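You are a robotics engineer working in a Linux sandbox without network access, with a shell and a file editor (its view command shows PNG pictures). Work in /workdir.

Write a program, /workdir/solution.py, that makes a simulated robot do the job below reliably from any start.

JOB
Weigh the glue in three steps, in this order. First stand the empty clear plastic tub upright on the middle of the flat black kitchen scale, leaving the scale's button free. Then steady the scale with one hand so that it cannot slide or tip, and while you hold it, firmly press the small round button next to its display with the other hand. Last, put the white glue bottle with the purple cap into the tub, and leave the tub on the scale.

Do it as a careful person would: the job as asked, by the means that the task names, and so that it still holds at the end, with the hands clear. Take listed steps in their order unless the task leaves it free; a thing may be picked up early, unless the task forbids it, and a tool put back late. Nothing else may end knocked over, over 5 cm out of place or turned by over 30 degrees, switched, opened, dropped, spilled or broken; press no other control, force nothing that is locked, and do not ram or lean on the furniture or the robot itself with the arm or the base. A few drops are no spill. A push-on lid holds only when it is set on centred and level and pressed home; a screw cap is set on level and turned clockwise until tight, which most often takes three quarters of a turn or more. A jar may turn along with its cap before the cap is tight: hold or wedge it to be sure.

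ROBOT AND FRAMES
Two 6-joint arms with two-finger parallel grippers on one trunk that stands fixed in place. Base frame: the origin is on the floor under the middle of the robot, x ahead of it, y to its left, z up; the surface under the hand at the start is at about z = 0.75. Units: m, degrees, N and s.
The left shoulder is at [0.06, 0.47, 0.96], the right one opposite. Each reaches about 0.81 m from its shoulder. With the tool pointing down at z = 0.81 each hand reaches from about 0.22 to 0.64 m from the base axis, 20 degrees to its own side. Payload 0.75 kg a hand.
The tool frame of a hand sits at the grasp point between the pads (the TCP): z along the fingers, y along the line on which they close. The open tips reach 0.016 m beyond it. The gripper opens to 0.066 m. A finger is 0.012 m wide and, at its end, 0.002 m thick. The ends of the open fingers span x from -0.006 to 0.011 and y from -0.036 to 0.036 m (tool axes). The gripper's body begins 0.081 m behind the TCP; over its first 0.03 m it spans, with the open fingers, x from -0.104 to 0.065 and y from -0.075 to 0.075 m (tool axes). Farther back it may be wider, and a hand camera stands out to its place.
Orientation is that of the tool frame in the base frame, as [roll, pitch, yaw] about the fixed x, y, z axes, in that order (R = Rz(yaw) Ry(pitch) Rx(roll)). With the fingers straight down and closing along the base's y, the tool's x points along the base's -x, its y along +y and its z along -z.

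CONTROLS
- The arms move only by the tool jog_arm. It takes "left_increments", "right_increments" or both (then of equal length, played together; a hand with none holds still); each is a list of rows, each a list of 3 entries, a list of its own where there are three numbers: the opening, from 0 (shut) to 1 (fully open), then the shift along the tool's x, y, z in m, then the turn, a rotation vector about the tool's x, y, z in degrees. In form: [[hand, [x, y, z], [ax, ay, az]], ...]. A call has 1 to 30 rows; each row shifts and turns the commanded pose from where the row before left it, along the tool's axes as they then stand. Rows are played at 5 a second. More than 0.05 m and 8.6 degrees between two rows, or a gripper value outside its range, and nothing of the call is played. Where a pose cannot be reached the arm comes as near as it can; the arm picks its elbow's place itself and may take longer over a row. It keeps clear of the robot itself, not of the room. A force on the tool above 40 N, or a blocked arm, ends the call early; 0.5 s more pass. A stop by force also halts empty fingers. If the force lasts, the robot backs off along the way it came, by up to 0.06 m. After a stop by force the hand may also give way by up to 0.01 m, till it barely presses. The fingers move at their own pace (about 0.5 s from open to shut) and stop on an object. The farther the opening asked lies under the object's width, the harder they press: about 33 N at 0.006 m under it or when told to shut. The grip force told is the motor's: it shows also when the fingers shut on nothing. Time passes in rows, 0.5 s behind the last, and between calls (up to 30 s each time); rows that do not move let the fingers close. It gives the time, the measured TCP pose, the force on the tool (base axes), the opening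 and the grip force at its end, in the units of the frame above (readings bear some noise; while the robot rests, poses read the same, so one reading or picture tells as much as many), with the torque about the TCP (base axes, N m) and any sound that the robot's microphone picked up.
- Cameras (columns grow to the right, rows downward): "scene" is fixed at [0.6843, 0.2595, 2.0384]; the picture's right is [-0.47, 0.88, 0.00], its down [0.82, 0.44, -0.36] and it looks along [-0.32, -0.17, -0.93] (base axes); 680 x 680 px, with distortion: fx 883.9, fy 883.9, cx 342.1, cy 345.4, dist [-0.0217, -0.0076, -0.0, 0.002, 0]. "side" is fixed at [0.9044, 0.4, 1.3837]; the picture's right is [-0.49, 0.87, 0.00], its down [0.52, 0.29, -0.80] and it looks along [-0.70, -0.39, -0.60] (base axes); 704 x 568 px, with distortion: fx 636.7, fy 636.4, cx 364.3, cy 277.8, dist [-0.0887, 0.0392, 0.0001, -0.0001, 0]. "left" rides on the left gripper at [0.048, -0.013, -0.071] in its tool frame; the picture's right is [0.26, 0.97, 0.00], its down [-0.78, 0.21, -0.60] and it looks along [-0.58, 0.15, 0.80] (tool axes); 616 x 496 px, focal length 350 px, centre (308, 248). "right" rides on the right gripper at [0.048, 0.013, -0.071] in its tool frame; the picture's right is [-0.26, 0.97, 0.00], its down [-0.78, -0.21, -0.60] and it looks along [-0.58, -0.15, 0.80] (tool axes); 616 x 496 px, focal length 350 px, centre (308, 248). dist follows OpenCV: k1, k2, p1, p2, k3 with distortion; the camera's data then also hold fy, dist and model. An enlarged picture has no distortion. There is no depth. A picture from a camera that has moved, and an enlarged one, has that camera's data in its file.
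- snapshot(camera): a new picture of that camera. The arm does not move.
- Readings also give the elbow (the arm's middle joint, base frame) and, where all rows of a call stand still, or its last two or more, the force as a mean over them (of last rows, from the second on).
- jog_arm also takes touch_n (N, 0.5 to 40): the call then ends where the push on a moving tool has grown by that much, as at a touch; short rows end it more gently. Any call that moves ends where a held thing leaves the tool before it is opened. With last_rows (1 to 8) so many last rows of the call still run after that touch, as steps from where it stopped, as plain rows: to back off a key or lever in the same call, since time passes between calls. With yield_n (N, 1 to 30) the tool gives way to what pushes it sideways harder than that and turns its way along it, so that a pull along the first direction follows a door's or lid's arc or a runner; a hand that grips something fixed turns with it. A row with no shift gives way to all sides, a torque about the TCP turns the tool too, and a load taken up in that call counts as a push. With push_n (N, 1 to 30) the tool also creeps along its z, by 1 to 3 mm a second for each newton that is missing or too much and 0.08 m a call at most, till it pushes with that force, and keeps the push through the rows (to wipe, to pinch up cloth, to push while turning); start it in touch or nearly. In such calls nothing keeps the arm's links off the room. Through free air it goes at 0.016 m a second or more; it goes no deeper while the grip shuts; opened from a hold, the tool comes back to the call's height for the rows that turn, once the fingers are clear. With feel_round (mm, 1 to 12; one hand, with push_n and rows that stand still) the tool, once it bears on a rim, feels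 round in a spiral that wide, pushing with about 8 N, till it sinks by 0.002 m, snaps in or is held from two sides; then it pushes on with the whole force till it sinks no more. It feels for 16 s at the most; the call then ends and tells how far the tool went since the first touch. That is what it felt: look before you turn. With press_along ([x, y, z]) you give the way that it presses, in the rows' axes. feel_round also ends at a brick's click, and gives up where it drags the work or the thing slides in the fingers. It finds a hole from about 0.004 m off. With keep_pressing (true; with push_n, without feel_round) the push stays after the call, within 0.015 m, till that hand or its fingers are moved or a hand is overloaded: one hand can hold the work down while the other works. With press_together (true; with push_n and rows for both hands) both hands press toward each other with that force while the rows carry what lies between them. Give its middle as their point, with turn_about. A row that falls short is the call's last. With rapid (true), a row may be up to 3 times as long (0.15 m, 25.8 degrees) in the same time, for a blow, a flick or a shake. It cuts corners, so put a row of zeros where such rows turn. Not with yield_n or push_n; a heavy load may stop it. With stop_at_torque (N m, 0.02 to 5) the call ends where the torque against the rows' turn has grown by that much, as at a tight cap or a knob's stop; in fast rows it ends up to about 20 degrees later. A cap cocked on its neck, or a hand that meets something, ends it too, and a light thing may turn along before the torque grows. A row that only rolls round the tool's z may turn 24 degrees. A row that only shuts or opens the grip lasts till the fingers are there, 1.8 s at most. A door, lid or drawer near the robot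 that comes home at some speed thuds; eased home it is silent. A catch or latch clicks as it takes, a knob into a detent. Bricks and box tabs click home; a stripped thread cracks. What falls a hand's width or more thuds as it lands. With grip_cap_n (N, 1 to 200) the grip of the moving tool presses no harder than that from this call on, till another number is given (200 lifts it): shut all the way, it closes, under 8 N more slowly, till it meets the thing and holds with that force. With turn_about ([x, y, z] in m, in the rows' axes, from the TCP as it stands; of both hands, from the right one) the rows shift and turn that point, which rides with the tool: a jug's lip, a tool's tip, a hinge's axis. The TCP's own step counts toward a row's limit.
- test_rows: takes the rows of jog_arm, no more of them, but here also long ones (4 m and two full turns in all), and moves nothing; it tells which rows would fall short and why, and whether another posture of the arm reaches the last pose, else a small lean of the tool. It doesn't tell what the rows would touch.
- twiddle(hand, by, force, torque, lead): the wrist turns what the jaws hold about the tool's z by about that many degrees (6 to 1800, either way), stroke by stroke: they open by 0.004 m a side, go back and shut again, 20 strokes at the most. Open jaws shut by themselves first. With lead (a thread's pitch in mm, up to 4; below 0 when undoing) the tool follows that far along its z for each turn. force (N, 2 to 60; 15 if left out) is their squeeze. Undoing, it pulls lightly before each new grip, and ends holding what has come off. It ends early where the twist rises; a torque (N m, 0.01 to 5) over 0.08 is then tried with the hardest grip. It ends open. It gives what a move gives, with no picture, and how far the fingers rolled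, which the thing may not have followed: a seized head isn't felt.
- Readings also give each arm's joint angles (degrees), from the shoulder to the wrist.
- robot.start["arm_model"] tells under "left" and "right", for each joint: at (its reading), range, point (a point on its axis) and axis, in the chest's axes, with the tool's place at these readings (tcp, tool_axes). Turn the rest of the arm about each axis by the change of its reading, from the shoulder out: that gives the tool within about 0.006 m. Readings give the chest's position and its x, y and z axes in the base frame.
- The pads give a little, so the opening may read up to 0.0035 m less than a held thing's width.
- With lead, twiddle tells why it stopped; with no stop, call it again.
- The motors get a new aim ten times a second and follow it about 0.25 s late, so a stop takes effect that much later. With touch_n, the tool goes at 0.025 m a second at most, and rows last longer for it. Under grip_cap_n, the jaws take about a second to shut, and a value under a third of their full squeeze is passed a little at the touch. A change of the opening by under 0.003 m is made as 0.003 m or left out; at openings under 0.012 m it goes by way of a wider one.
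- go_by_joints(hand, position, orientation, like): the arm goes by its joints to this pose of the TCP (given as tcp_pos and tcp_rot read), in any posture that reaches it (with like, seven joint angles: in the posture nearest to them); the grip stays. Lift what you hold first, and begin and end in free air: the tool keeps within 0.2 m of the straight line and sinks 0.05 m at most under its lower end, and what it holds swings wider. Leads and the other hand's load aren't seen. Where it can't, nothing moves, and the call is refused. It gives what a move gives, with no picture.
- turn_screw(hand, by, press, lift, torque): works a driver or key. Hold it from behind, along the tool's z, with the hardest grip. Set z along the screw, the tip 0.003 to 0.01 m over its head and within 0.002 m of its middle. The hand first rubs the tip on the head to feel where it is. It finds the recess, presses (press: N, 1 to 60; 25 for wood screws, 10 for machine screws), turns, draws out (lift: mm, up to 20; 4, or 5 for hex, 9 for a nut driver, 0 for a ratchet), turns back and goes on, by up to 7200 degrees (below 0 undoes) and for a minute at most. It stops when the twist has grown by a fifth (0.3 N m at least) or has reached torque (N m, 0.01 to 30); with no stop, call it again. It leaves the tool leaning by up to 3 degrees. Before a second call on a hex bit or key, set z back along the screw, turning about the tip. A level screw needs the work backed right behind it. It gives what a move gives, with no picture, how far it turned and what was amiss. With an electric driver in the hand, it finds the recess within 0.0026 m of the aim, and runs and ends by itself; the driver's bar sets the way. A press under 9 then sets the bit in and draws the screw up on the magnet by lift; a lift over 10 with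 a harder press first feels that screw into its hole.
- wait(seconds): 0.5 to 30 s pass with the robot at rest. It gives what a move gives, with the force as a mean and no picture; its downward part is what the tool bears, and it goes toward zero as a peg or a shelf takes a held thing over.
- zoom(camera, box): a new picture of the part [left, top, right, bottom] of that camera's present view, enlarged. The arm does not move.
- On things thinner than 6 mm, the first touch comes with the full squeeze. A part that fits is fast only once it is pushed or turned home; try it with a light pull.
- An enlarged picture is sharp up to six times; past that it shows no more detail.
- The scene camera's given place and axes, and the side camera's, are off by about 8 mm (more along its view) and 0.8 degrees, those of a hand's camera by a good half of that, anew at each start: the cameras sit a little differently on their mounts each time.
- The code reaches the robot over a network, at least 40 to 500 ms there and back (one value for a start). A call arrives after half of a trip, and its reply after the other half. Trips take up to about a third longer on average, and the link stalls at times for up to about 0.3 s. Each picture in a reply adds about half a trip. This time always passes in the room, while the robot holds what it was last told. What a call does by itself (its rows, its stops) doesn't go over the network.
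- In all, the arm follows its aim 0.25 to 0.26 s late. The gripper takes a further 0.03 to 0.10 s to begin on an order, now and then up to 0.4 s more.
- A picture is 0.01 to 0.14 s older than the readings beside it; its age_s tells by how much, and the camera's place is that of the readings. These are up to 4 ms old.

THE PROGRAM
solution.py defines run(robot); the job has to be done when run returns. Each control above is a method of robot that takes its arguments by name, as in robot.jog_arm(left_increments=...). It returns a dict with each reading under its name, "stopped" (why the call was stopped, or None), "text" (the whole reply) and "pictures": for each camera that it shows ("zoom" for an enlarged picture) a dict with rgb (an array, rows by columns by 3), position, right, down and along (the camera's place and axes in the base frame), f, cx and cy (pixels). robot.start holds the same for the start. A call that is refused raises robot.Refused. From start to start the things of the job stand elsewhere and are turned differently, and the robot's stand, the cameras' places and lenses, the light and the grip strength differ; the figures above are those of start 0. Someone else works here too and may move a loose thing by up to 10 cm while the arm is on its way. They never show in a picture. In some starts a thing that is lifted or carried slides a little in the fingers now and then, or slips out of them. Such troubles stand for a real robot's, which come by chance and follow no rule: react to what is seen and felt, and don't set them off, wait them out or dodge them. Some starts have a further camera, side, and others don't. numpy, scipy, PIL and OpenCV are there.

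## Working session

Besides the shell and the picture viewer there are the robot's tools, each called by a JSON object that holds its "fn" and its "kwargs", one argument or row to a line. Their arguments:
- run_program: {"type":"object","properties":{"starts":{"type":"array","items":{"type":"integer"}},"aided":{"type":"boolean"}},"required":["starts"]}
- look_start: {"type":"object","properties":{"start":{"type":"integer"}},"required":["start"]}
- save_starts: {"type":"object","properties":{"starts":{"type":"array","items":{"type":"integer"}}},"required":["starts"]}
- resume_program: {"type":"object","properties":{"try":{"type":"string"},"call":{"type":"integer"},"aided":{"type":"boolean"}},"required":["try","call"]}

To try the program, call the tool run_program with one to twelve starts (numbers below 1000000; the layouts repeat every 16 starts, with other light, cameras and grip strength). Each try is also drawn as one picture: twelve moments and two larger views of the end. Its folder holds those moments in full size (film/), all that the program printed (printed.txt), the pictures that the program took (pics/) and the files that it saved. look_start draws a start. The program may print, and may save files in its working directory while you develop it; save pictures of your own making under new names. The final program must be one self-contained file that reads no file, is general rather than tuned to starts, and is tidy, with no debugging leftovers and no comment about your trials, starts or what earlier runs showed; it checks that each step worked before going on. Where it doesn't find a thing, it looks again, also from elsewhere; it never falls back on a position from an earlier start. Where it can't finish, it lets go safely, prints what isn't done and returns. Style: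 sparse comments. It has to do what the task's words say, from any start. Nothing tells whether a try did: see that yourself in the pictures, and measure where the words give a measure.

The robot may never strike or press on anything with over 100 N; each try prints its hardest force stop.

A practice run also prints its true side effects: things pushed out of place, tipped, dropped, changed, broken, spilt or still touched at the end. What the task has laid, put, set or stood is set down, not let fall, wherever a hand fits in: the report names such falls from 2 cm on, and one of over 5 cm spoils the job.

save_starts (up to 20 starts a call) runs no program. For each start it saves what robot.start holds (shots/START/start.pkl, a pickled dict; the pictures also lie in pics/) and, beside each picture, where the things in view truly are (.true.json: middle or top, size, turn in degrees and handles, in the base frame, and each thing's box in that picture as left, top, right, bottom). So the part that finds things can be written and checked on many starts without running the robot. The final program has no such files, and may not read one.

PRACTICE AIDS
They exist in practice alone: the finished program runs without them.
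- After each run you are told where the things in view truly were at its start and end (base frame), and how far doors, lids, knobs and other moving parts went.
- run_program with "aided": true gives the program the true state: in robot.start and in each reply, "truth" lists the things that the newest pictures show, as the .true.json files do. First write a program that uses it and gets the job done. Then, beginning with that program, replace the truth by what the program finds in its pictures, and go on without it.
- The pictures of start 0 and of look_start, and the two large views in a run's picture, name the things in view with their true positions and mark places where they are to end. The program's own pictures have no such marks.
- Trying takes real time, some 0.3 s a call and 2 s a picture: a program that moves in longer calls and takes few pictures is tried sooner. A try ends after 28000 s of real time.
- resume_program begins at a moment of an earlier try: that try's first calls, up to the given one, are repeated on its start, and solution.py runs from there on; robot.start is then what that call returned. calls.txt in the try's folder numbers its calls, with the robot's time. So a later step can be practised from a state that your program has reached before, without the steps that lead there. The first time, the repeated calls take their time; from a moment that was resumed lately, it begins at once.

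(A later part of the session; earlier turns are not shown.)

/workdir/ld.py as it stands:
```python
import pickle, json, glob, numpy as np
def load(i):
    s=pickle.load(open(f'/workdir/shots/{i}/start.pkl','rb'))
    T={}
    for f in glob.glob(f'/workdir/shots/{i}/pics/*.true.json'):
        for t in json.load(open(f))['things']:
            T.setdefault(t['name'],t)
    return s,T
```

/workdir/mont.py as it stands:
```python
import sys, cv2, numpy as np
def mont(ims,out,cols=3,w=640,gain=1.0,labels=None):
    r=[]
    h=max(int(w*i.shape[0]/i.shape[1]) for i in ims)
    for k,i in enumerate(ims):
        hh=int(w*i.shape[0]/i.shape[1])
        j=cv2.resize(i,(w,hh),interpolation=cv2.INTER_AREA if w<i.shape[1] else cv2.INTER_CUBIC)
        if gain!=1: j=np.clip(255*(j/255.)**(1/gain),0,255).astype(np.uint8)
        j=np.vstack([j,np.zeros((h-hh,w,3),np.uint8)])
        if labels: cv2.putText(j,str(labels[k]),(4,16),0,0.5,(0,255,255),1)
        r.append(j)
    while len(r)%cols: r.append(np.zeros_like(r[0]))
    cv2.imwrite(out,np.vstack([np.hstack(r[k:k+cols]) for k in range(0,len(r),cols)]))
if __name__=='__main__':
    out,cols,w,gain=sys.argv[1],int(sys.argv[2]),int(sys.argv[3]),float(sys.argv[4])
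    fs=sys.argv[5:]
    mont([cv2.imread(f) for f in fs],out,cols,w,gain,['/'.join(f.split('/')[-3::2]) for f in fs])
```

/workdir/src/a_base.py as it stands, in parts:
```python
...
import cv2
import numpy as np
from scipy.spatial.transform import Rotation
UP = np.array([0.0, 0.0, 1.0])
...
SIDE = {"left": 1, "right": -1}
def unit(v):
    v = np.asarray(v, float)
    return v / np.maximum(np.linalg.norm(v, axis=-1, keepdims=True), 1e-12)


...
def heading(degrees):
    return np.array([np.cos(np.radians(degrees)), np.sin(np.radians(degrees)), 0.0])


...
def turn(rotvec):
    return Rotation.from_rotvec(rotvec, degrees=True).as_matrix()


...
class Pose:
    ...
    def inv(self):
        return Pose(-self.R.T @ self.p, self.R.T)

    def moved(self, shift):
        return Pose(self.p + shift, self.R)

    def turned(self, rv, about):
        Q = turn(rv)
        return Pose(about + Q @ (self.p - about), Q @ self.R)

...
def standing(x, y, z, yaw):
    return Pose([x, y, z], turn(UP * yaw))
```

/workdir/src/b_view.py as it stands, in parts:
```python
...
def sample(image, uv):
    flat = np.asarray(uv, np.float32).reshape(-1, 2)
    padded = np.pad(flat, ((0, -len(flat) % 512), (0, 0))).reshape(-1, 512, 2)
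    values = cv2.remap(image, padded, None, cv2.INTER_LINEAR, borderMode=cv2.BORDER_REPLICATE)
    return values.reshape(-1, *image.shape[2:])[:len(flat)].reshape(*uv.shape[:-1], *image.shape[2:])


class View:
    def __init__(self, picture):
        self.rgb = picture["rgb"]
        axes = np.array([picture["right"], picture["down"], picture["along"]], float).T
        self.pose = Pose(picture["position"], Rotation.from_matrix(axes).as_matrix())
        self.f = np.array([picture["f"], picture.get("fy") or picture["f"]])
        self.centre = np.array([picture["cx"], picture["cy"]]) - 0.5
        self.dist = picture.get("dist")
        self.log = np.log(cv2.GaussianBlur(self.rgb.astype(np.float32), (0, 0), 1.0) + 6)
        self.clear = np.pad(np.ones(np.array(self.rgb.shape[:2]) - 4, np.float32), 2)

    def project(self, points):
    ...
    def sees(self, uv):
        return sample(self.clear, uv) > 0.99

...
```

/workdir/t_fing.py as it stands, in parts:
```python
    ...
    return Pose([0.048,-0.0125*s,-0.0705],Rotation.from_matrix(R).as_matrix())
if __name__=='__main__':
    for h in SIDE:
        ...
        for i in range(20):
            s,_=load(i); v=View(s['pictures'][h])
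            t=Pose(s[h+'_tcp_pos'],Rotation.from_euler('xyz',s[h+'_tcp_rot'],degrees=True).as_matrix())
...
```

```bash
cd /workdir; cat > t_fing2.py <<'E'
exec(open('t_fing.py').read().split("if __name__")[0])
from scipy.optimize import least_squares
def nominal(h):
    s=SIDE[h]
    R=np.array([[0.256*s,0.9667,0],[-0.7757,0.2057*s,-0.5967],[-0.5768,0.1528*s,0.8025]]).T
    return Pose([0.048,-0.0127*s,-0.0703],Rotation.from_matrix(R).as_matrix())
def segs(m,o):
    xa,ya,za,dx,dy,xb,zb,ex=m
    A=np.array([xa,ya,za]);B=np.array([xb,0,zb])
    S=[(A,A+0.035*np.array([dx,dy,-1]),30),(B,B+0.05*np.array([ex,0,-1]),30),(np.array([xa,0,za]),B,8)]
    P=[];D=[]
    for sg in(1,-1):
        for a,b,n in S:
            t=np.linspace(0.1,0.9,n)[:,None] if n<10 else np.linspace(0.03,1,n)[:,None]
            P.append((a+t*(b-a)+[0,o/2,0])*[1,sg,1]); D.append(np.tile(unit(b-a)*[1,sg,1],(n,1)))
    return np.vstack(P),np.vstack(D)
def pr(cam,X):
    c=(X-cam.p)@cam.R; return c[...,:2]/c[...,2:]*349.8+[307.5,247.5]
def curve(cam,P,D):
    uv=pr(cam,P); t=unit(pr(cam,P+1e-4*D)-uv); return uv,t[...,::-1]*[1,-1]
cam=nominal('right').moved([0.004,0.006,-0.009])
obs=[(0,(401,163),(616,192)),(30,(404,190),(544,496)),(68,(187,215),(0,319)),(98,(201,241),(149,496))]
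def f(m):
    P,D=segs(m,0.066); uv=pr(cam,P); r=[]
    for k,a,b in obs:
        n=unit(np.subtract(b,a))[::-1]*[1,-1]; r+=list((uv[k:k+30:10]-a)@n)
    r+=list(pr(cam,np.array([m[0],-0.033,m[2]]))-(187,215))+list(pr(cam,np.array([m[5],-0.033,m[6]]))-(201,241))+list(pr(cam,np.array([m[0],0.033,m[2]]))-(401,163))
    return r
m=least_squares(f,[.006,.002,.016,.3,.2,-.006,.016,-.3],x_scale=[.001,.001,.001,.1,.1,.001,.001,.1]); print(np.round(m.x,4),m.cost); m=m.x
import glob
data=[]
for i in range(20):
    s,_=load(i)
    for h in SIDE: data.append((f'{i}{h}',h,[(View(s['pictures'][h]),0.066)]))
for i in (0,1,3,8):
    L=pickle.load(open(f'runs/003_start{i}/log.pkl','rb'))
    for d in data:
        if d[0]==f'{i}{d[1]}':
            d[2].extend((View(l['pic']),l['read'][d[1]+'_opening']) for l in L if l['cam']==d[1] and l['read'][d[1]+'_opening']>0.02)
def tensor(v):
    gx=cv2.Sobel(v.log,cv2.CV_32F,1,0)/8; gy=cv2.Sobel(v.log,cv2.CV_32F,0,1)/8
    a,b,c=[cv2.GaussianBlur(x.sum(2),(0,0),1.2) for x in(gx*gx,gy*gy,gx*gy)]
    return np.dstack([a-b,2*c])/(a+b+0.03**2)[...,None]
def coarse(h,views,m):
    g=np.arange(-0.014,0.0141,0.001); cam=nominal(h)
    T=np.stack(np.meshgrid(np.arange(-.012,.0121,.0005),np.arange(-.012,.0121,.0005),np.arange(-.02,.0201,.002)),-1).reshape(-1,3)
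    T=T@cam.R.T; sc=0
    for v,o in views:
        P,D=segs(m,o); P,D=P[::2],D[::2]; _,n=curve(cam,P,D); w=np.c_[n[:,0]**2-n[:,1]**2,2*n[:,0]*n[:,1]].astype(np.float32)
        uv=pr(cam,P[None]-T[:,None]); sc=sc+((sample(tensor(v),uv)*w).sum(-1)*v.sees(uv)).mean(1)
    sc/=len(views); k=sc.argmax(); far=np.linalg.norm((T-T[k])@cam.R*[1,1,.4],axis=1)>0.003
    return T[k],sc[k],sc[far].max()
X=[]
for name,h,views in data:
    t,a,b=coarse(h,views,m); X.append(np.r_[t,0,0,0]); print(name,np.round(t*1000,1),round(float(a),2),round(float(b),2),end=' | ')
X=np.array(X)
def camof(h,x): c=nominal(h); return Pose(c.p+x[:3],turn(x[3:])@c.R)
for reach in(6,4,3,2,2):
    tg=[]
    for (name,h,views),x in zip(data,X):
        for v,o in views:
            uv,n=curve(camof(h,x),*segs(m,o)); s=np.arange(-reach-1,reach+1.01,0.5)
            prof=sample(v.log,uv[:,None]+s[None,:,None]*n[:,None]); g=np.linalg.norm(prof[:,4:]-prof[:,:-4],axis=2); s=s[2:-2]
            k=g.argmax(1); ok=(g.max(1)>0.08)&(k>0)&(k<len(s)-1)&v.sees(uv)
            tg.append((uv+s[k][:,None]*n,n,ok))
    def f(z):
        mm=z[:8]; r=[];k=0
        for j,(name,h,views) in enumerate(data):
            x=z[8+6*j:14+6*j]; c=camof(h,x)
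            for v,o in views:
                q,n,ok=tg[k];k+=1
                e=((pr(c,segs(mm,o)[0])-q)*n).sum(1)[ok]; r.append(np.sign(e)*np.sqrt(np.log1p(e*e)))
            r.append(x/[.004,.004,.004,.4,.4,.4])
        r.append([(mm[2]-0.016)/0.0001,(mm[0]+mm[5])/0.0002])
        return np.concatenate(r)
    z=least_squares(f,np.r_[m,X.ravel()],x_scale=np.r_[[.001,.001,.001,.1,.1,.001,.001,.1],np.tile([.001]*3+[.3]*3,len(X))],max_nfev=6)
    m=z.x[:8];X=z.x[8:].reshape(-1,6); print('\n',np.round(m,4),z.cost/len(z.fun))
for h in SIDE:
    Y=X[[d[1]==h for d in data]]; Z=Y[:,:3]@nominal(h).R
    print(h,'mean',np.round(Y.mean(0)*[1e3,1e3,1e3,1,1,1],2),'sd',np.round(Y.std(0)*[1e3,1e3,1e3,1,1,1],2),'cam-axes sd',np.round(Z.std(0)*1e3,1),np.round(abs(Z).max(0)*1e3,1))
ims=[]
for (name,h,views),x in list(zip(data,X))[:20]:
    v,o=views[0]; im=np.clip(255*(v.rgb/255.)**0.55,0,255).astype(np.uint8)[...,::-1].copy()
    for q in pr(camof(h,x),segs(m,o)[0]): cv2.circle(im,tuple(int(round(a)) for a in q),1,(0,255,0),-1)
    ims.append(im)
from mont import mont
mont(ims[:12],'m0.png',4,480)
pickle.dump((m,{d[0]:x for d,x in zip(data,X)}),open('fing.pkl','wb'))
E
time python3 t_fing2.py
```

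```text
[ 0.0062  0.0009  0.015   0.1391  0.6825 -0.0043  0.0171 -0.1284] 152.58564158265222
0left [-4.4 -0.9 -0.5] 0.67 0.52 | 0right [ 2.8  0.2 -5.4] 0.69 0.53 | 1left [-8.1  3.7  0.9] 0.7 0.53 | 1right [ 2.2  4.2 -5.1] 0.63 0.51 | 2left [-7.7 -7.3  3.3] 0.59 0.48 | 2right [-7.  -3.4  1.8] 0.72 0.52 | 3left [ 2.7  5.5 -1.6] 0.69 0.53 | 3right [-1.3  1.7 -3.1] 0.66 0.54 | 4left [-1.3  1.4 -3.7] 0.57 0.55 | 4right [-5.3 -0.4 -3.9] 0.72 0.54 | 5left [-4.8 -0.8 -0.8] 0.65 0.57 | 5right [-7.8 -1.6  6.5] 0.73 0.53 | 6left [ 2.7  3.9 -3.8] 0.78 0.63 | 6right [-7.6 -1.  -0.7] 0.76 0.55 | 7left [-2.6  2.8 -2.4] 0.67 0.61 | 7right [ 2.4 -3.  -6.3] 0.67 0.59 | 8left [-3.7 -0.  -0.2] 0.68 0.51 | 8right [0.4 0.1 5.3] 0.6 0.46 | 9left [-9.   1.9  3.1] 0.66 0.53 | 9right [-5.2 -0.9 -1.4] 0.74 0.52 | 10left [ 1.5 -3.5 -5.7] 0.71 0.59 | 10right [-0.7 -2.2 -0.9] 0.71 0.6 | 11left [-0.9  2.8 -3.7] 0.79 0.62 | 11right [ 2.7 -0.8 -0.7] 0.74 0.55 | 12left [-1.7 -1.6 -5.9] 0.79 0.65 | 12right [ 2.2 -2.  -1.3] 0.7 0.57 | 13left [ 0.2 -2.1 -4.4] 0.8 0.61 | 13right [-2.   1.5  8.8] 0.66 0.49 | 14left [-1.4  0.9 -3.7] 0.79 0.69 | 14right [-0.   3.1 -9.4] 0.71 0.59 | 15left [-3.3 -4.8  6. ] 0.62 0.6 | 15right [-3.2 -1.9  2.3] 0.62 0.54 | 16left [-0.2  1.1 -7.8] 0.79 0.6 | 16right [-0.3  1.  -7.5] 0.7 0.57 | 17left [ 0.6  2.4 -5. ] 0.76 0.62 | 17right [-9. -5. 10.] 0.61 0.41 | 18left [ 1.7  1.6 -4.1] 0.8 0.62 | 18right [-0.4 -1.7 -3.1] 0.67 0.63 | 19left [ 1.4 -4.  -0.7] 0.67 0.56 | 19right [0.7 2.2 0.9] 0.64 0.5 | 
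 [ 0.0052  0.0009  0.016   0.2854  0.1496 -0.0051  0.0162 -0.1569] 0.25781914283512536

 [ 0.0051  0.0011  0.0161  0.273   0.205  -0.005   0.0162 -0.1624] 0.18672532298994582

 [ 0.0051  0.0013  0.0161  0.2658  0.2298 -0.005   0.0163 -0.1628] 0.1693803070870958

 [ 0.0051  0.0013  0.0161  0.2655  0.2299 -0.005   0.0163 -0.1622] 0.14864106950066683

 [ 0.0051  0.0013  0.0161  0.2664  0.227  -0.005   0.0163 -0.1622] 0.1477077922227816
left mean [-2.7   2.64 -2.61  1.51 -0.06  0.48] sd [2.85 2.9  3.21 0.52 0.43 0.29] cam-axes sd [3.1 1.3 3.9] [7.8 5.8 8.6]
right mean [-2.57 -3.09 -1.52 -1.59 -0.05 -0.49] sd [3.22 1.63 5.17 0.38 0.53 0.33] cam-axes sd [1.5 2.  5.8] [ 4.9  6.8 14.4]
real	1m42.081s
user	1m47.420s
sys	0m3.203s
```

View /workdir/m0.png

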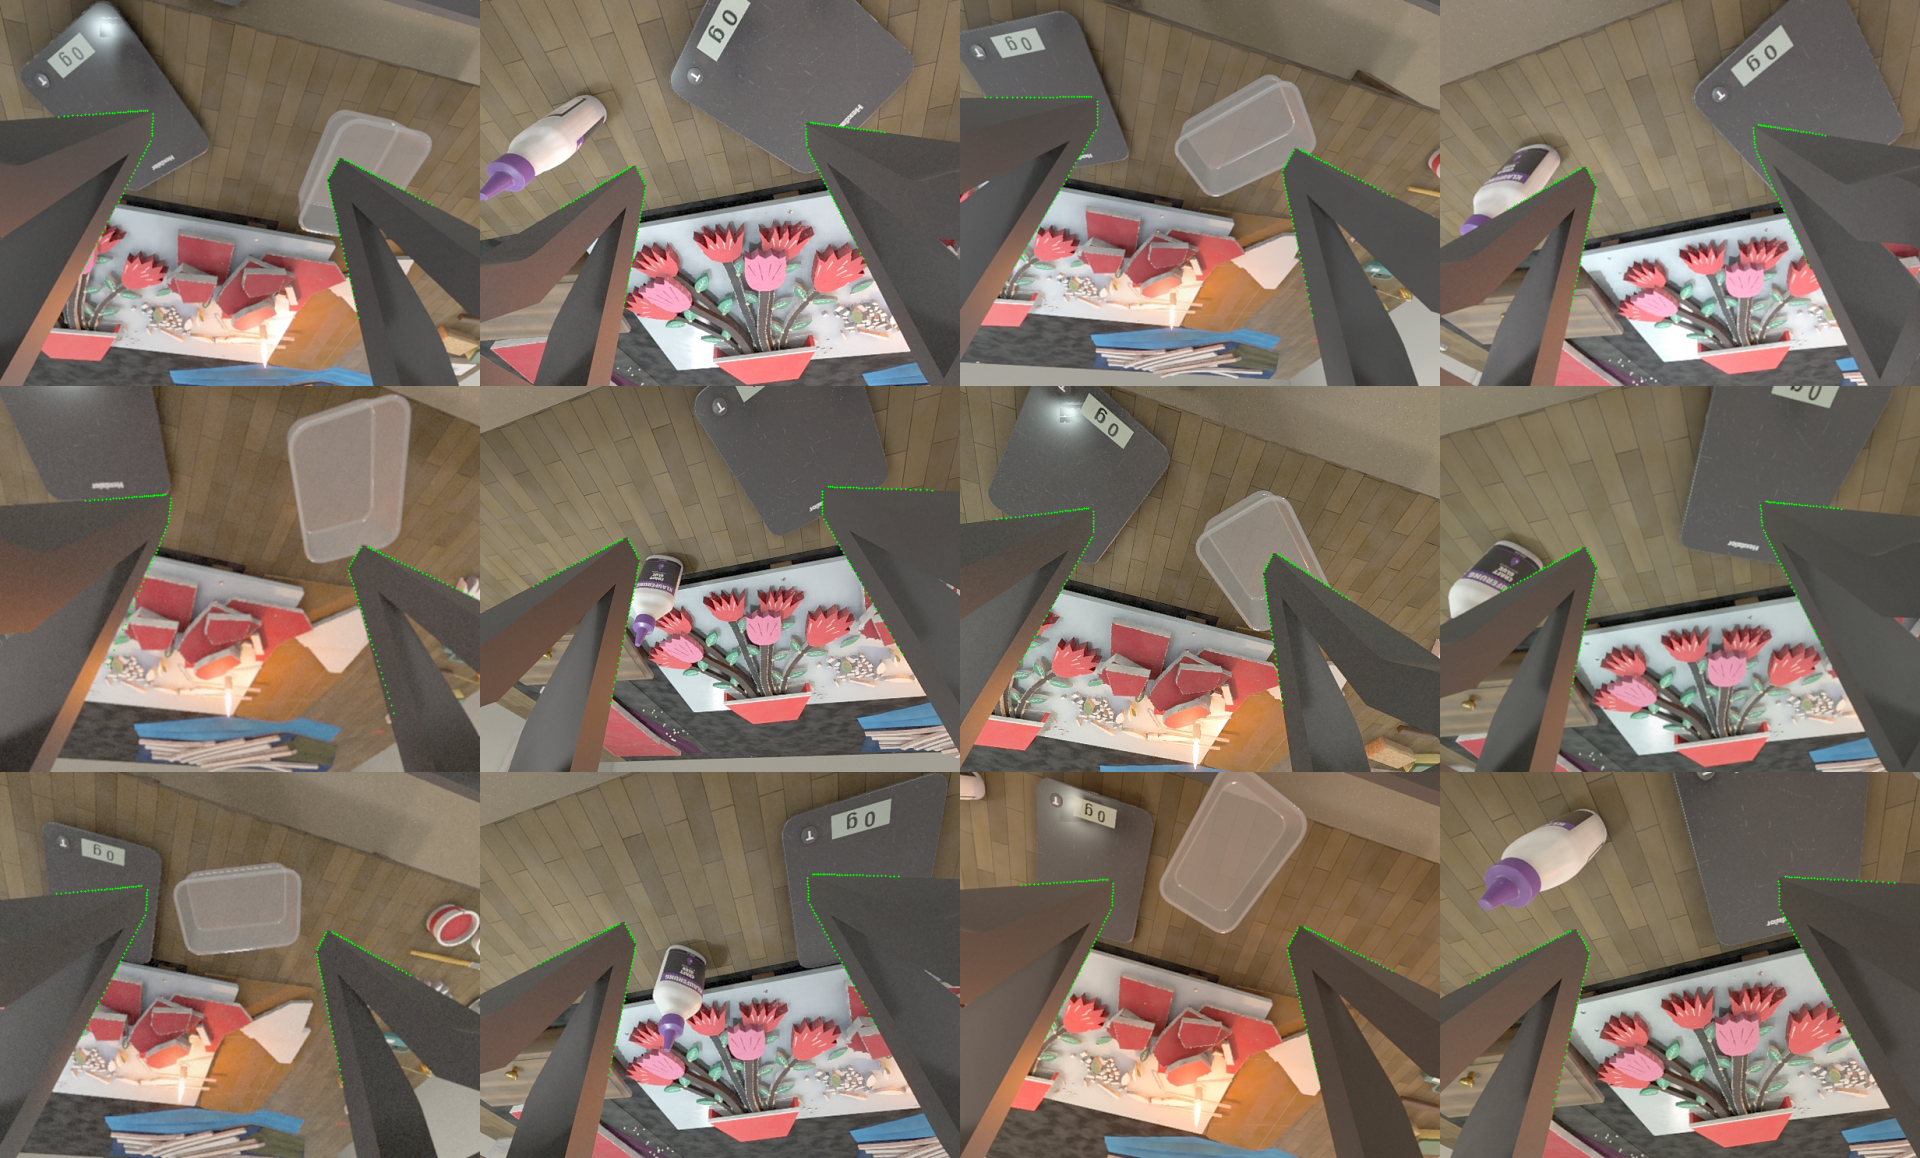

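{"fn": "save_starts", "kwargs": {
  "starts": [20,21,22,23,24,25,26,27,28,29,30,31,32,33,34,35,36,37,38,39]
}}

```text
shots/20: start.pkl, pics/000_scene.true.json, pics/000_right.true.json, pics/000_left.true.json, pics/000_side.true.json
shots/21: start.pkl, pics/000_scene.true.json, pics/000_right.true.json, pics/000_left.true.json, pics/000_side.true.json
shots/22: start.pkl, pics/000_scene.true.json, pics/000_right.true.json, pics/000_left.true.json, pics/000_side.true.json
shots/23: start.pkl, pics/000_scene.true.json, pics/000_right.true.json, pics/000_left.true.json, pics/000_side.true.json
shots/24: start.pkl, pics/000_scene.true.json, pics/000_right.true.json, pics/000_left.true.json, pics/000_side.true.json
shots/25: start.pkl, pics/000_scene.true.json, pics/000_right.true.json, pics/000_left.true.json, pics/000_side.true.json
shots/26: start.pkl, pics/000_scene.true.json, pics/000_right.true.json, pics/000_left.true.json, pics/000_side.true.json
shots/27: start.pkl, pics/000_scene.true.json, pics/000_right.true.json, pics/000_left.true.json, pics/000_side.true.json
shots/28: start.pkl, pics/000_scene.true.json, pics/000_right.true.json, pics/000_left.true.json, pics/000_side.true.json
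shots/29: start.pkl, pics/000_scene.true.json, pics/000_right.true.json, pics/000_left.true.json, pics/000_side.true.json
shots/30: start.pkl, pics/000_scene.true.json, pics/000_right.true.json, pics/000_left.true.json, pics/000_side.true.json
shots/31: start.pkl, pics/000_scene.true.json, pics/000_right.true.json, pics/000_left.true.json, pics/000_side.true.json
shots/32: start.pkl, pics/000_scene.true.json, pics/000_right.true.json, pics/000_left.true.json, pics/000_side.true.json
shots/33: start.pkl, pics/000_scene.true.json, pics/000_right.true.json, pics/000_left.true.json, pics/000_side.true.json
shots/34: start.pkl, pics/000_scene.true.json, pics/000_right.true.json, pics/000_left.true.json, pics/000_side.true.json
shots/35: start.pkl, pics/000_scene.true.json, pics/000_right.true.json, pics/000_left.true.json, pics/000_side.true.json
shots/36: start.pkl, pics/000_scene.true.json, pics/000_right.true.json, pics/000_left.true.json, pics/000_side.true.json
shots/37: start.pkl, pics/000_scene.true.json, pics/000_right.true.json, pics/000_left.true.json, pics/000_side.true.json
shots/38: start.pkl, pics/000_scene.true.json, pics/000_right.true.json, pics/000_left.true.json, pics/000_side.true.json
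shots/39: start.pkl, pics/000_scene.true.json, pics/000_right.true.json, pics/000_left.true.json, pics/000_side.true.json
```

```bash
cd /workdir; python3 - <<'E'
s=open('t_fing2.py').read()
s=s.replace("xa,ya,za,dx,dy,xb,zb,ex=m","xa,ya,za,dx,dy,xb,zb,ex,yb,ey=m").replace("B=np.array([xb,0,zb])","B=np.array([xb,yb,zb])").replace("[ex,0,-1]","[ex,ey,-1]").replace("np.array([xa,0,za])","np.array([xa,yb,za])")
a=s.index("cam=nominal('right').moved"); b=s.index("import glob")
s=s[:a]+"m=np.array([0.0051,0.0013,0.0161,0.2664,0.227,-0.005,0.0163,-0.1622,0,0.0])\n"+s[b:]
s=s.replace("range(20)","range(40)").replace(">0.02)",">-0.02)").replace("z[:8]","z[:10]").replace("z[8+6*j:14+6*j]","z[10+6*j:16+6*j]").replace("z.x[:8]","z.x[:10]").replace("z.x[8:]","z.x[10:]").replace(".001,.001,.1],np.tile",".001,.001,.1,.001,.1],np.tile")
s=s.replace("        r.append([(mm[2]-0.016)/0.0001,(mm[0]+mm[5])/0.0002])\n","        r.append([(mm[2]-mm[6])/0.0001])\n")
s=s.replace("&v.sees(uv)\n","&v.sees(uv)&((np.arange(len(uv))%68<20)|(o>0.05)|((o>0.02)&(np.arange(len(uv))%68>=30)))\n")
s=s.replace("t,a,b=coarse(h,views,m)","t,a,b=coarse(h,views[:2],m)").replace("; print(name,np.round(t*1000,1),round(float(a),2),round(float(b),2),end=' | ')","")
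s=s.replace("    z=least_squares(f,","""    from scipy.sparse import lil_matrix
    S=lil_matrix((len(f(np.r_[m,X.ravel()])),10+6*len(X))); S[:,:10]=1; k=0;row=0
    for j,(name,h,views) in enumerate(data):
        n_=sum(tg[k+i][2].sum() for i in range(len(views)))+6; k+=len(views); S[row:row+n_,10+6*j:16+6*j]=1; row+=n_
    z=least_squares(f,""").replace("max_nfev=6","max_nfev=12,jac_sparsity=S").replace("(6,4,3,2,2)","(8,6,4,3,2,2)")
open('t_fing2.py','w').write(s)
E
time python3 t_fing2.py; python3 -c "
from ld import *
print([i for i in range(40) if 'side' not in load(i)[0]['pictures']])"
```

```text
 [ 0.0081  0.0007  0.0159  0.2266  0.3537 -0.0018  0.0159 -0.3069 -0.0004
  0.0727] 0.2176306450124761

 [ 8.400e-03  3.000e-04  1.620e-02  2.060e-01  4.209e-01 -1.700e-03
  1.620e-02 -3.446e-01 -3.000e-04  9.200e-02] 0.1755909514871283

 [ 8.400e-03  2.000e-04  1.630e-02  2.017e-01  4.349e-01 -1.700e-03
  1.620e-02 -3.495e-01 -3.000e-04  9.460e-02] 0.1391176221221704

 [ 8.500e-03  2.000e-04  1.620e-02  2.011e-01  4.365e-01 -1.700e-03
  1.620e-02 -3.498e-01 -3.000e-04  9.480e-02] 0.12059545860240906

 [ 8.500e-03  4.000e-04  1.620e-02  2.017e-01  4.346e-01 -1.600e-03
  1.610e-02 -3.511e-01 -3.000e-04  9.540e-02] 0.10010934920040944

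 [ 8.500e-03  4.000e-04  1.620e-02  2.016e-01  4.345e-01 -1.600e-03
  1.610e-02 -3.514e-01 -3.000e-04  9.560e-02] 0.0986329125265949
left mean [-0.47  0.18  0.21 -0.    0.04  0.04] sd [3.5  2.72 4.19 0.32 0.27 0.53] cam-axes sd [2.8 2.2 5. ] [ 6.6  4.5 11.7]
right mean [ 0.16  0.02 -0.21 -0.   -0.04  0.08] sd [3.73 2.4  5.33 0.25 0.24 0.37] cam-axes sd [2.4 2.2 6.1] [ 6.2  5.  17.2]
[]
real	0m48.825s
user	0m56.559s
sys	0m3.554s
```

```bash
cd /workdir
sed -i 's/^import numpy as np$/import numpy as np\nfrom scipy import fft/' src/a_base.py
cat >> src/b_view.py <<'E'
# An edge is a row: point (3), tangent (3), colour weights (3). The weights give the contrast of
# the tangent's left side against its right, seen in the picture; all zero means any contrast.
LIGHT, BLUE, GREY, PURPLE, ANY = (0.33, 0.33, 0.33), (-0.3, 0, 1.0), (-1.3, 0, 1.3), (0, -1.0, 1.0), (0, 0, 0)


def line(a, b, count, colour):
    a, b = np.array(a, float), np.array(b, float)
    t = (np.arange(count)[:, None] + 0.5) / count
    return np.hstack([a + t * (b - a), np.tile(np.r_[unit(b - a), colour], (count, 1))])


def loop(corners, spacing, colour):
    corners = np.asarray(corners, float)
    ring = np.vstack([corners, corners[:1]])
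    way = np.r_[0, np.cumsum(np.linalg.norm(np.diff(ring, axis=0), axis=1))]
    stops = np.arange(spacing / 2, way[-1], spacing)
    k = np.searchsorted(way, stops) - 1
    tangents = unit(ring[k + 1] - ring[k])
    return np.hstack([ring[k] + tangents * (stops - way[k])[:, None], tangents, np.tile(colour, (len(k), 1))])


def rounded(length, width, radius, z, centre=(0, 0), steps=8):
    points = []
    for quarter, (sx, sy) in enumerate([(1, 1), (-1, 1), (-1, -1), (1, -1)]):
        middle = np.array([centre[0] + sx * (length / 2 - radius), centre[1] + sy * (width / 2 - radius), z])
        points += [middle + radius * heading(a) for a in 90 * (quarter + np.linspace(0, 1, steps))]
    return np.array(points)


def oval(length, width, z, power=2.0):
    c = np.array([heading(a)[:2] for a in range(0, 360, 10)])
    return np.c_[np.sign(c) * abs(c) ** (2 / power) * [length / 2, width / 2], np.full(len(c), z)]


def silhouette(view, pose, solid, spacing, colour, behind=()):
    """Edges along a convex solid's outline, less those that lie over the solids in `behind`."""
    def hull(points):
        uv = view.project(pose.at(points)).astype(np.float32)
        order = cv2.convexHull(uv, clockwise=True, returnPoints=False).ravel()
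        return order, uv[order]

    edges = loop(solid[hull(solid)[0]], spacing, colour)
    uv = view.project(pose.at(edges[:, :3]))
    for other in behind:
        shape = hull(other)[1]
        keep = np.array([cv2.pointPolygonTest(shape, (float(u), float(v)), True) < -1.5 for u, v in uv], bool)
        edges, uv = edges[keep], uv[keep]
    return edges


def trace(view, pose, edges):
    uv = view.project(pose.at(edges[:, :3]))
    tangent = unit(view.project(pose.at(edges[:, :3] + 1e-4 * edges[:, 3:6])) - uv)
    return uv, tangent[:, ::-1] * [1, -1]


def probe(view, uv, normal, colour, reach):
    """Offset along the normal, and strength, of the likeliest image edge near each point."""
    steps = np.arange(-np.ceil(reach) - 2, np.ceil(reach) + 2.1, 0.5)
    spots = uv[:, None] + steps[None, :, None] * normal[:, None]
    along = normal[:, None, ::-1] * [1, -1]
    profile = sum(sample(view.smooth, spots + k * along) for k in (-2, 0, 2)) / 3
    change = (profile[:, 6:] - profile[:, :-6]) / (profile.mean(1, keepdims=True) + 6)
    contrast = np.where(colour.any(1)[:, None], np.einsum("nsc,nc->ns", change, colour),
                        np.linalg.norm(change, axis=2) * 0.6)
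    contrast = np.maximum(contrast, 0) * view.sees(spots)[:, 3:-3]
    left, middle, right = contrast[:, :-2], contrast[:, 1:-1], contrast[:, 2:]
    steps = steps[4:-4]
    merit = (middle >= left) * (middle > right) * middle / (middle + 0.25) * np.exp(-0.5 * (steps / reach) ** 2)
    pick = np.arange(len(uv)), merit.argmax(1)
    bend = np.minimum(left + right - 2 * middle, -1e-6)[pick]
    offset = steps[pick[1]] + np.clip(0.25 * (left - right)[pick] / bend, -0.5, 0.5)
    return offset, middle[pick] * (merit[pick] > 0)


def align(view, model, place, spread, reaches):
    """Fit the pose place(x) to the picture's edges; x has a normal prior with this spread.

    Returns x, the share of the visible edges that were found, and the share that was visible."""
    spread = np.array(spread, float)
    x = np.zeros(len(spread))
    for reach in (*reaches, 0):
        pose = place(x * spread)
        edges = model(view, pose)
        uv, normal = trace(view, pose, edges)
        seen = view.sees(uv)
        if seen.sum() < 12:
            return x * spread, 0.0, 0.0
        edges, uv, normal = edges[seen], uv[seen], normal[seen]
        offset, strength = probe(view, uv, normal, edges[:, 6:], reach or 2 * reaches[-1])
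        trust = np.clip((strength - 0.04) / 0.1, 0, 1)
        if not reach:
            return x * spread, float(np.mean(trust * np.exp(-(offset / reaches[-1]) ** 2))), float(seen.mean())
        moved = [view.project(place((x + step) * spread).at(edges[:, :3])) for step in 1e-3 * np.eye(len(x))]
        slope = np.einsum("knc,nc->nk", np.array(moved) - uv, normal) / 1e-3
        step = np.zeros(len(x))
        for width in (1.0, 0.6, 0.35, 0.35):
            weight = trust / (1 + ((offset - slope @ step) / (width * reach)) ** 2) ** 2 / (0.6 * reach) ** 2
            weighted = slope.T * weight
            step = np.linalg.solve(weighted @ slope + np.eye(len(x)), weighted @ offset - x)
        x = x + step


def overhead_matches(view, z, edges, period, middle, span, count):
    """Best places (x, y, yaw) for flat edges in the picture, rectified onto the plane at height z."""
    cell = 0.002
    xs, ys = (middle[k] + np.arange(-span[k] - 0.15, span[k] + 0.15, cell) for k in (0, 1))
    uv = view.project(np.dstack([*np.meshgrid(xs, ys), np.full((len(ys), len(xs)), z)]))
    flat = np.log(cv2.GaussianBlur(sample(view.smooth, uv), (0, 0), 0.8) + 6)
    seen = cv2.erode(view.sees(uv).astype(np.uint8), np.ones((5, 5)))
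    size = [fft.next_fast_len(n) for n in seen.shape]
    layers = []
    for colour in np.unique(edges[:, 6:], axis=0):
        gy, gx = np.gradient(flat @ colour.astype(np.float32))
        slope = np.dstack([gx, gy]) * (seen / np.sqrt(gx * gx + gy * gy + 0.05 ** 2))[..., None]
        slope = cv2.GaussianBlur(slope.astype(np.float32), (0, 0), 1.0)
        layers.append((fft.fft2(slope[..., 0] + 1j * slope[..., 1], size), edges[(edges[:, 6:] == colour).all(1)]))
    best, best_yaw = np.full(seen.shape, -np.inf), np.zeros(seen.shape)
    for yaw in np.arange(0, period, 4.0):
        spin, total = np.exp(1j * np.radians(yaw)), 0
        for spectrum, part in layers:
            at = (part[:, 0] + 1j * part[:, 1]) * spin / cell
            stencil = np.zeros(size, np.complex64)
            np.add.at(stencil, (np.round(at.imag).astype(int), np.round(at.real).astype(int)),
                      1j * spin * (part[:, 3] + 1j * part[:, 4]))
            total = total + spectrum * np.conj(fft.fft2(stencil))
        score = fft.ifft2(total).real[:len(ys), :len(xs)]
        best_yaw[score > best] = yaw
        best = np.maximum(best, score)
    best[abs(ys - middle[1]) > span[1]] = -np.inf
    best[:, abs(xs - middle[0]) > span[0]] = -np.inf
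    found = []
    for _ in range(count):
        row, column = np.unravel_index(best.argmax(), best.shape)
        if best[row, column] > 0:
            found.append(standing(xs[column], ys[row], 0, best_yaw[row, column]))
        best[max(row - 6, 0):row + 7, max(column - 6, 0):column + 7] = -np.inf
    return found


E
python3 - <<'E'
s=open('/workdir/src/b_view.py').read()
s=s.replace("self.log = np.log(cv2.GaussianBlur(self.rgb.astype(np.float32), (0, 0), 1.0) + 6)","self.smooth = cv2.GaussianBlur(self.rgb.astype(np.float32), (0, 0), 0.8)")
open('/workdir/src/b_view.py','w').write(s)
E
cat > src/c_things.py <<'E'
# ---------------------------------------------------------------- the things (origin: middle of the foot)

SCALE_TOP = 0.018
PAN = np.array([0.0, 0.018, SCALE_TOP])
BUTTON = np.array([0.055, -0.086, SCALE_TOP + 0.003])
SCALE_RIM = rounded(0.169, 0.22, 0.018, SCALE_TOP)
SCALE_MARKS = np.vstack([
    loop(rounded(0.060, 0.0243, 0.0001, SCALE_TOP, (0, -0.0868), 2), 0.002, LIGHT),
    line(BUTTON + [0.0038, 0.0045, 0], BUTTON + [-0.0038, 0.0045, 0], 4, LIGHT),
    line(BUTTON + [-0.001, 0.002, 0], BUTTON + [-0.001, -0.0045, 0], 3, LIGHT),
    line(BUTTON + [0.001, -0.0045, 0], BUTTON + [0.001, 0.002, 0], 3, LIGHT)])
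SCALE_EDGES = loop(SCALE_RIM, 0.006, GREY)

TUB_HEIGHT = 0.07
TUB_RIM = rounded(0.19, 0.13, 0.028, TUB_HEIGHT - 0.002)
TUB = np.vstack([TUB_RIM, rounded(0.172, 0.112, 0.024, 0.004)])

BOTTLE_BODY = np.vstack([oval(0.060, 0.036, 0.0, 2.6), oval(0.066, 0.042, 0.006, 2.6),
                         oval(0.066, 0.042, 0.102, 2.6), oval(0.060, 0.039, 0.111, 2.4), oval(0.027, 0.027, 0.134)])
COLLAR = np.vstack([oval(0.030, 0.030, 0.134), oval(0.030, 0.030, 0.150)])
NOZZLE = np.vstack([oval(0.015, 0.015, 0.151), oval(0.007, 0.007, 0.175)])
CAP = np.array([0.0, 0.0, 0.146])


def scale_edges(view, pose):
    eye = pose.inv().at(view.pose.p)
    far = np.einsum("nc,nc->n", np.cross(SCALE_EDGES[:, 3:6], UP), eye - SCALE_EDGES[:, :3]) < 0
    return np.vstack([SCALE_MARKS, SCALE_EDGES[far]])


def tub_edges(view, pose):
    return silhouette(view, pose, TUB, 0.005, BLUE)


def bottle_edges(view, pose):
    return np.vstack([silhouette(view, pose, BOTTLE_BODY, 0.003, ANY, [COLLAR, NOZZLE]),
                      silhouette(view, pose, COLLAR, 0.002, PURPLE, [NOZZLE]),
                      silhouette(view, pose, NOZZLE, 0.002, PURPLE, [COLLAR])])


E
cat > lib.py <<'E'
import glob, pickle, time
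for _f in sorted(glob.glob('/workdir/src/[a-z]_*.py')): exec(compile(open(_f).read(),_f,'exec'))
from ld import load
from mont import mont
NAMES={'scale':'kitchen scale','tub':'scrap tub','bottle':'glue bottle'}
def truepose(T,k):
    if isinstance(T,list): T={t['name']:t for t in T}
    t=T.get(NAMES[k])
    if t is None: return None
    return standing(*t['centre'][:2],t['foot_top_z'][0],t['yaw'])
def bgr(v,g=0.7): return np.clip(255*(v.rgb/255.)**g,0,255).astype(np.uint8)[...,::-1].copy()
def draw(im,v,pose,edges,c=(0,255,0),nrm=False):
    uv,n=trace(v,pose,edges)
    for q,m,s in zip(uv,n,v.sees(uv)):
        if abs(q).max()>5000: continue
        cv2.circle(im,tuple(int(round(a*16)) for a in q),12,c if s else (255,0,0),-1,cv2.LINE_AA,4)
        if nrm: cv2.line(im,tuple(int(a) for a in q),tuple(int(a) for a in q+5*m),(0,0,255))
def picfile(path):
    import json
    p=json.load(open(path+'.json')); p['rgb']=cv2.imread(path+'.png')[...,::-1].copy(); return p
np.set_printoptions(suppress=True,linewidth=200)
E
cat > t1.py <<'E'
exec(open('lib.py').read())
s,T=load(0); ims=[]
for k,(name,model) in enumerate([('tub',tub_edges),('scale',scale_edges),('bottle',bottle_edges)]*2):
    v=View(picfile(f'runs/002_start0/pics/00{k+1}_zoom')); P=truepose(T,name)
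    place=lambda x: P.turned(UP*x[3],P.p).moved(x[:3])
    x,a,b=align(v,model,place,[.02,.02,.005,5],(40,30,20,12,8,5,3,3))
    print(name,np.round(x,4),a,b)
    im=bgr(v); draw(im,v,place(x),model(v,place(x)),nrm=k<3); ims.append(im)
mont(ims,'m0.png',3,640)
E
python3 t1.py
```

```text
tub [-0.0004 -0.005   0.0028  0.3703] 0.9291216693309075 1.0
scale [-0.0012 -0.0043  0.001  -0.3791] 0.9798421132910402 1.0
bottle [-0.0008 -0.0034  0.0039  1.1375] 0.6418292646642048 1.0
tub [ 0.0061 -0.0048  0.0078  0.8488] 0.786607597537851 1.0
scale [ 0.0077 -0.0051  0.0119 -0.2002] 0.9832474806969197 1.0
bottle [ 0.004  -0.0111  0.0076  3.8644] 0.7882294744150298 1.0
```

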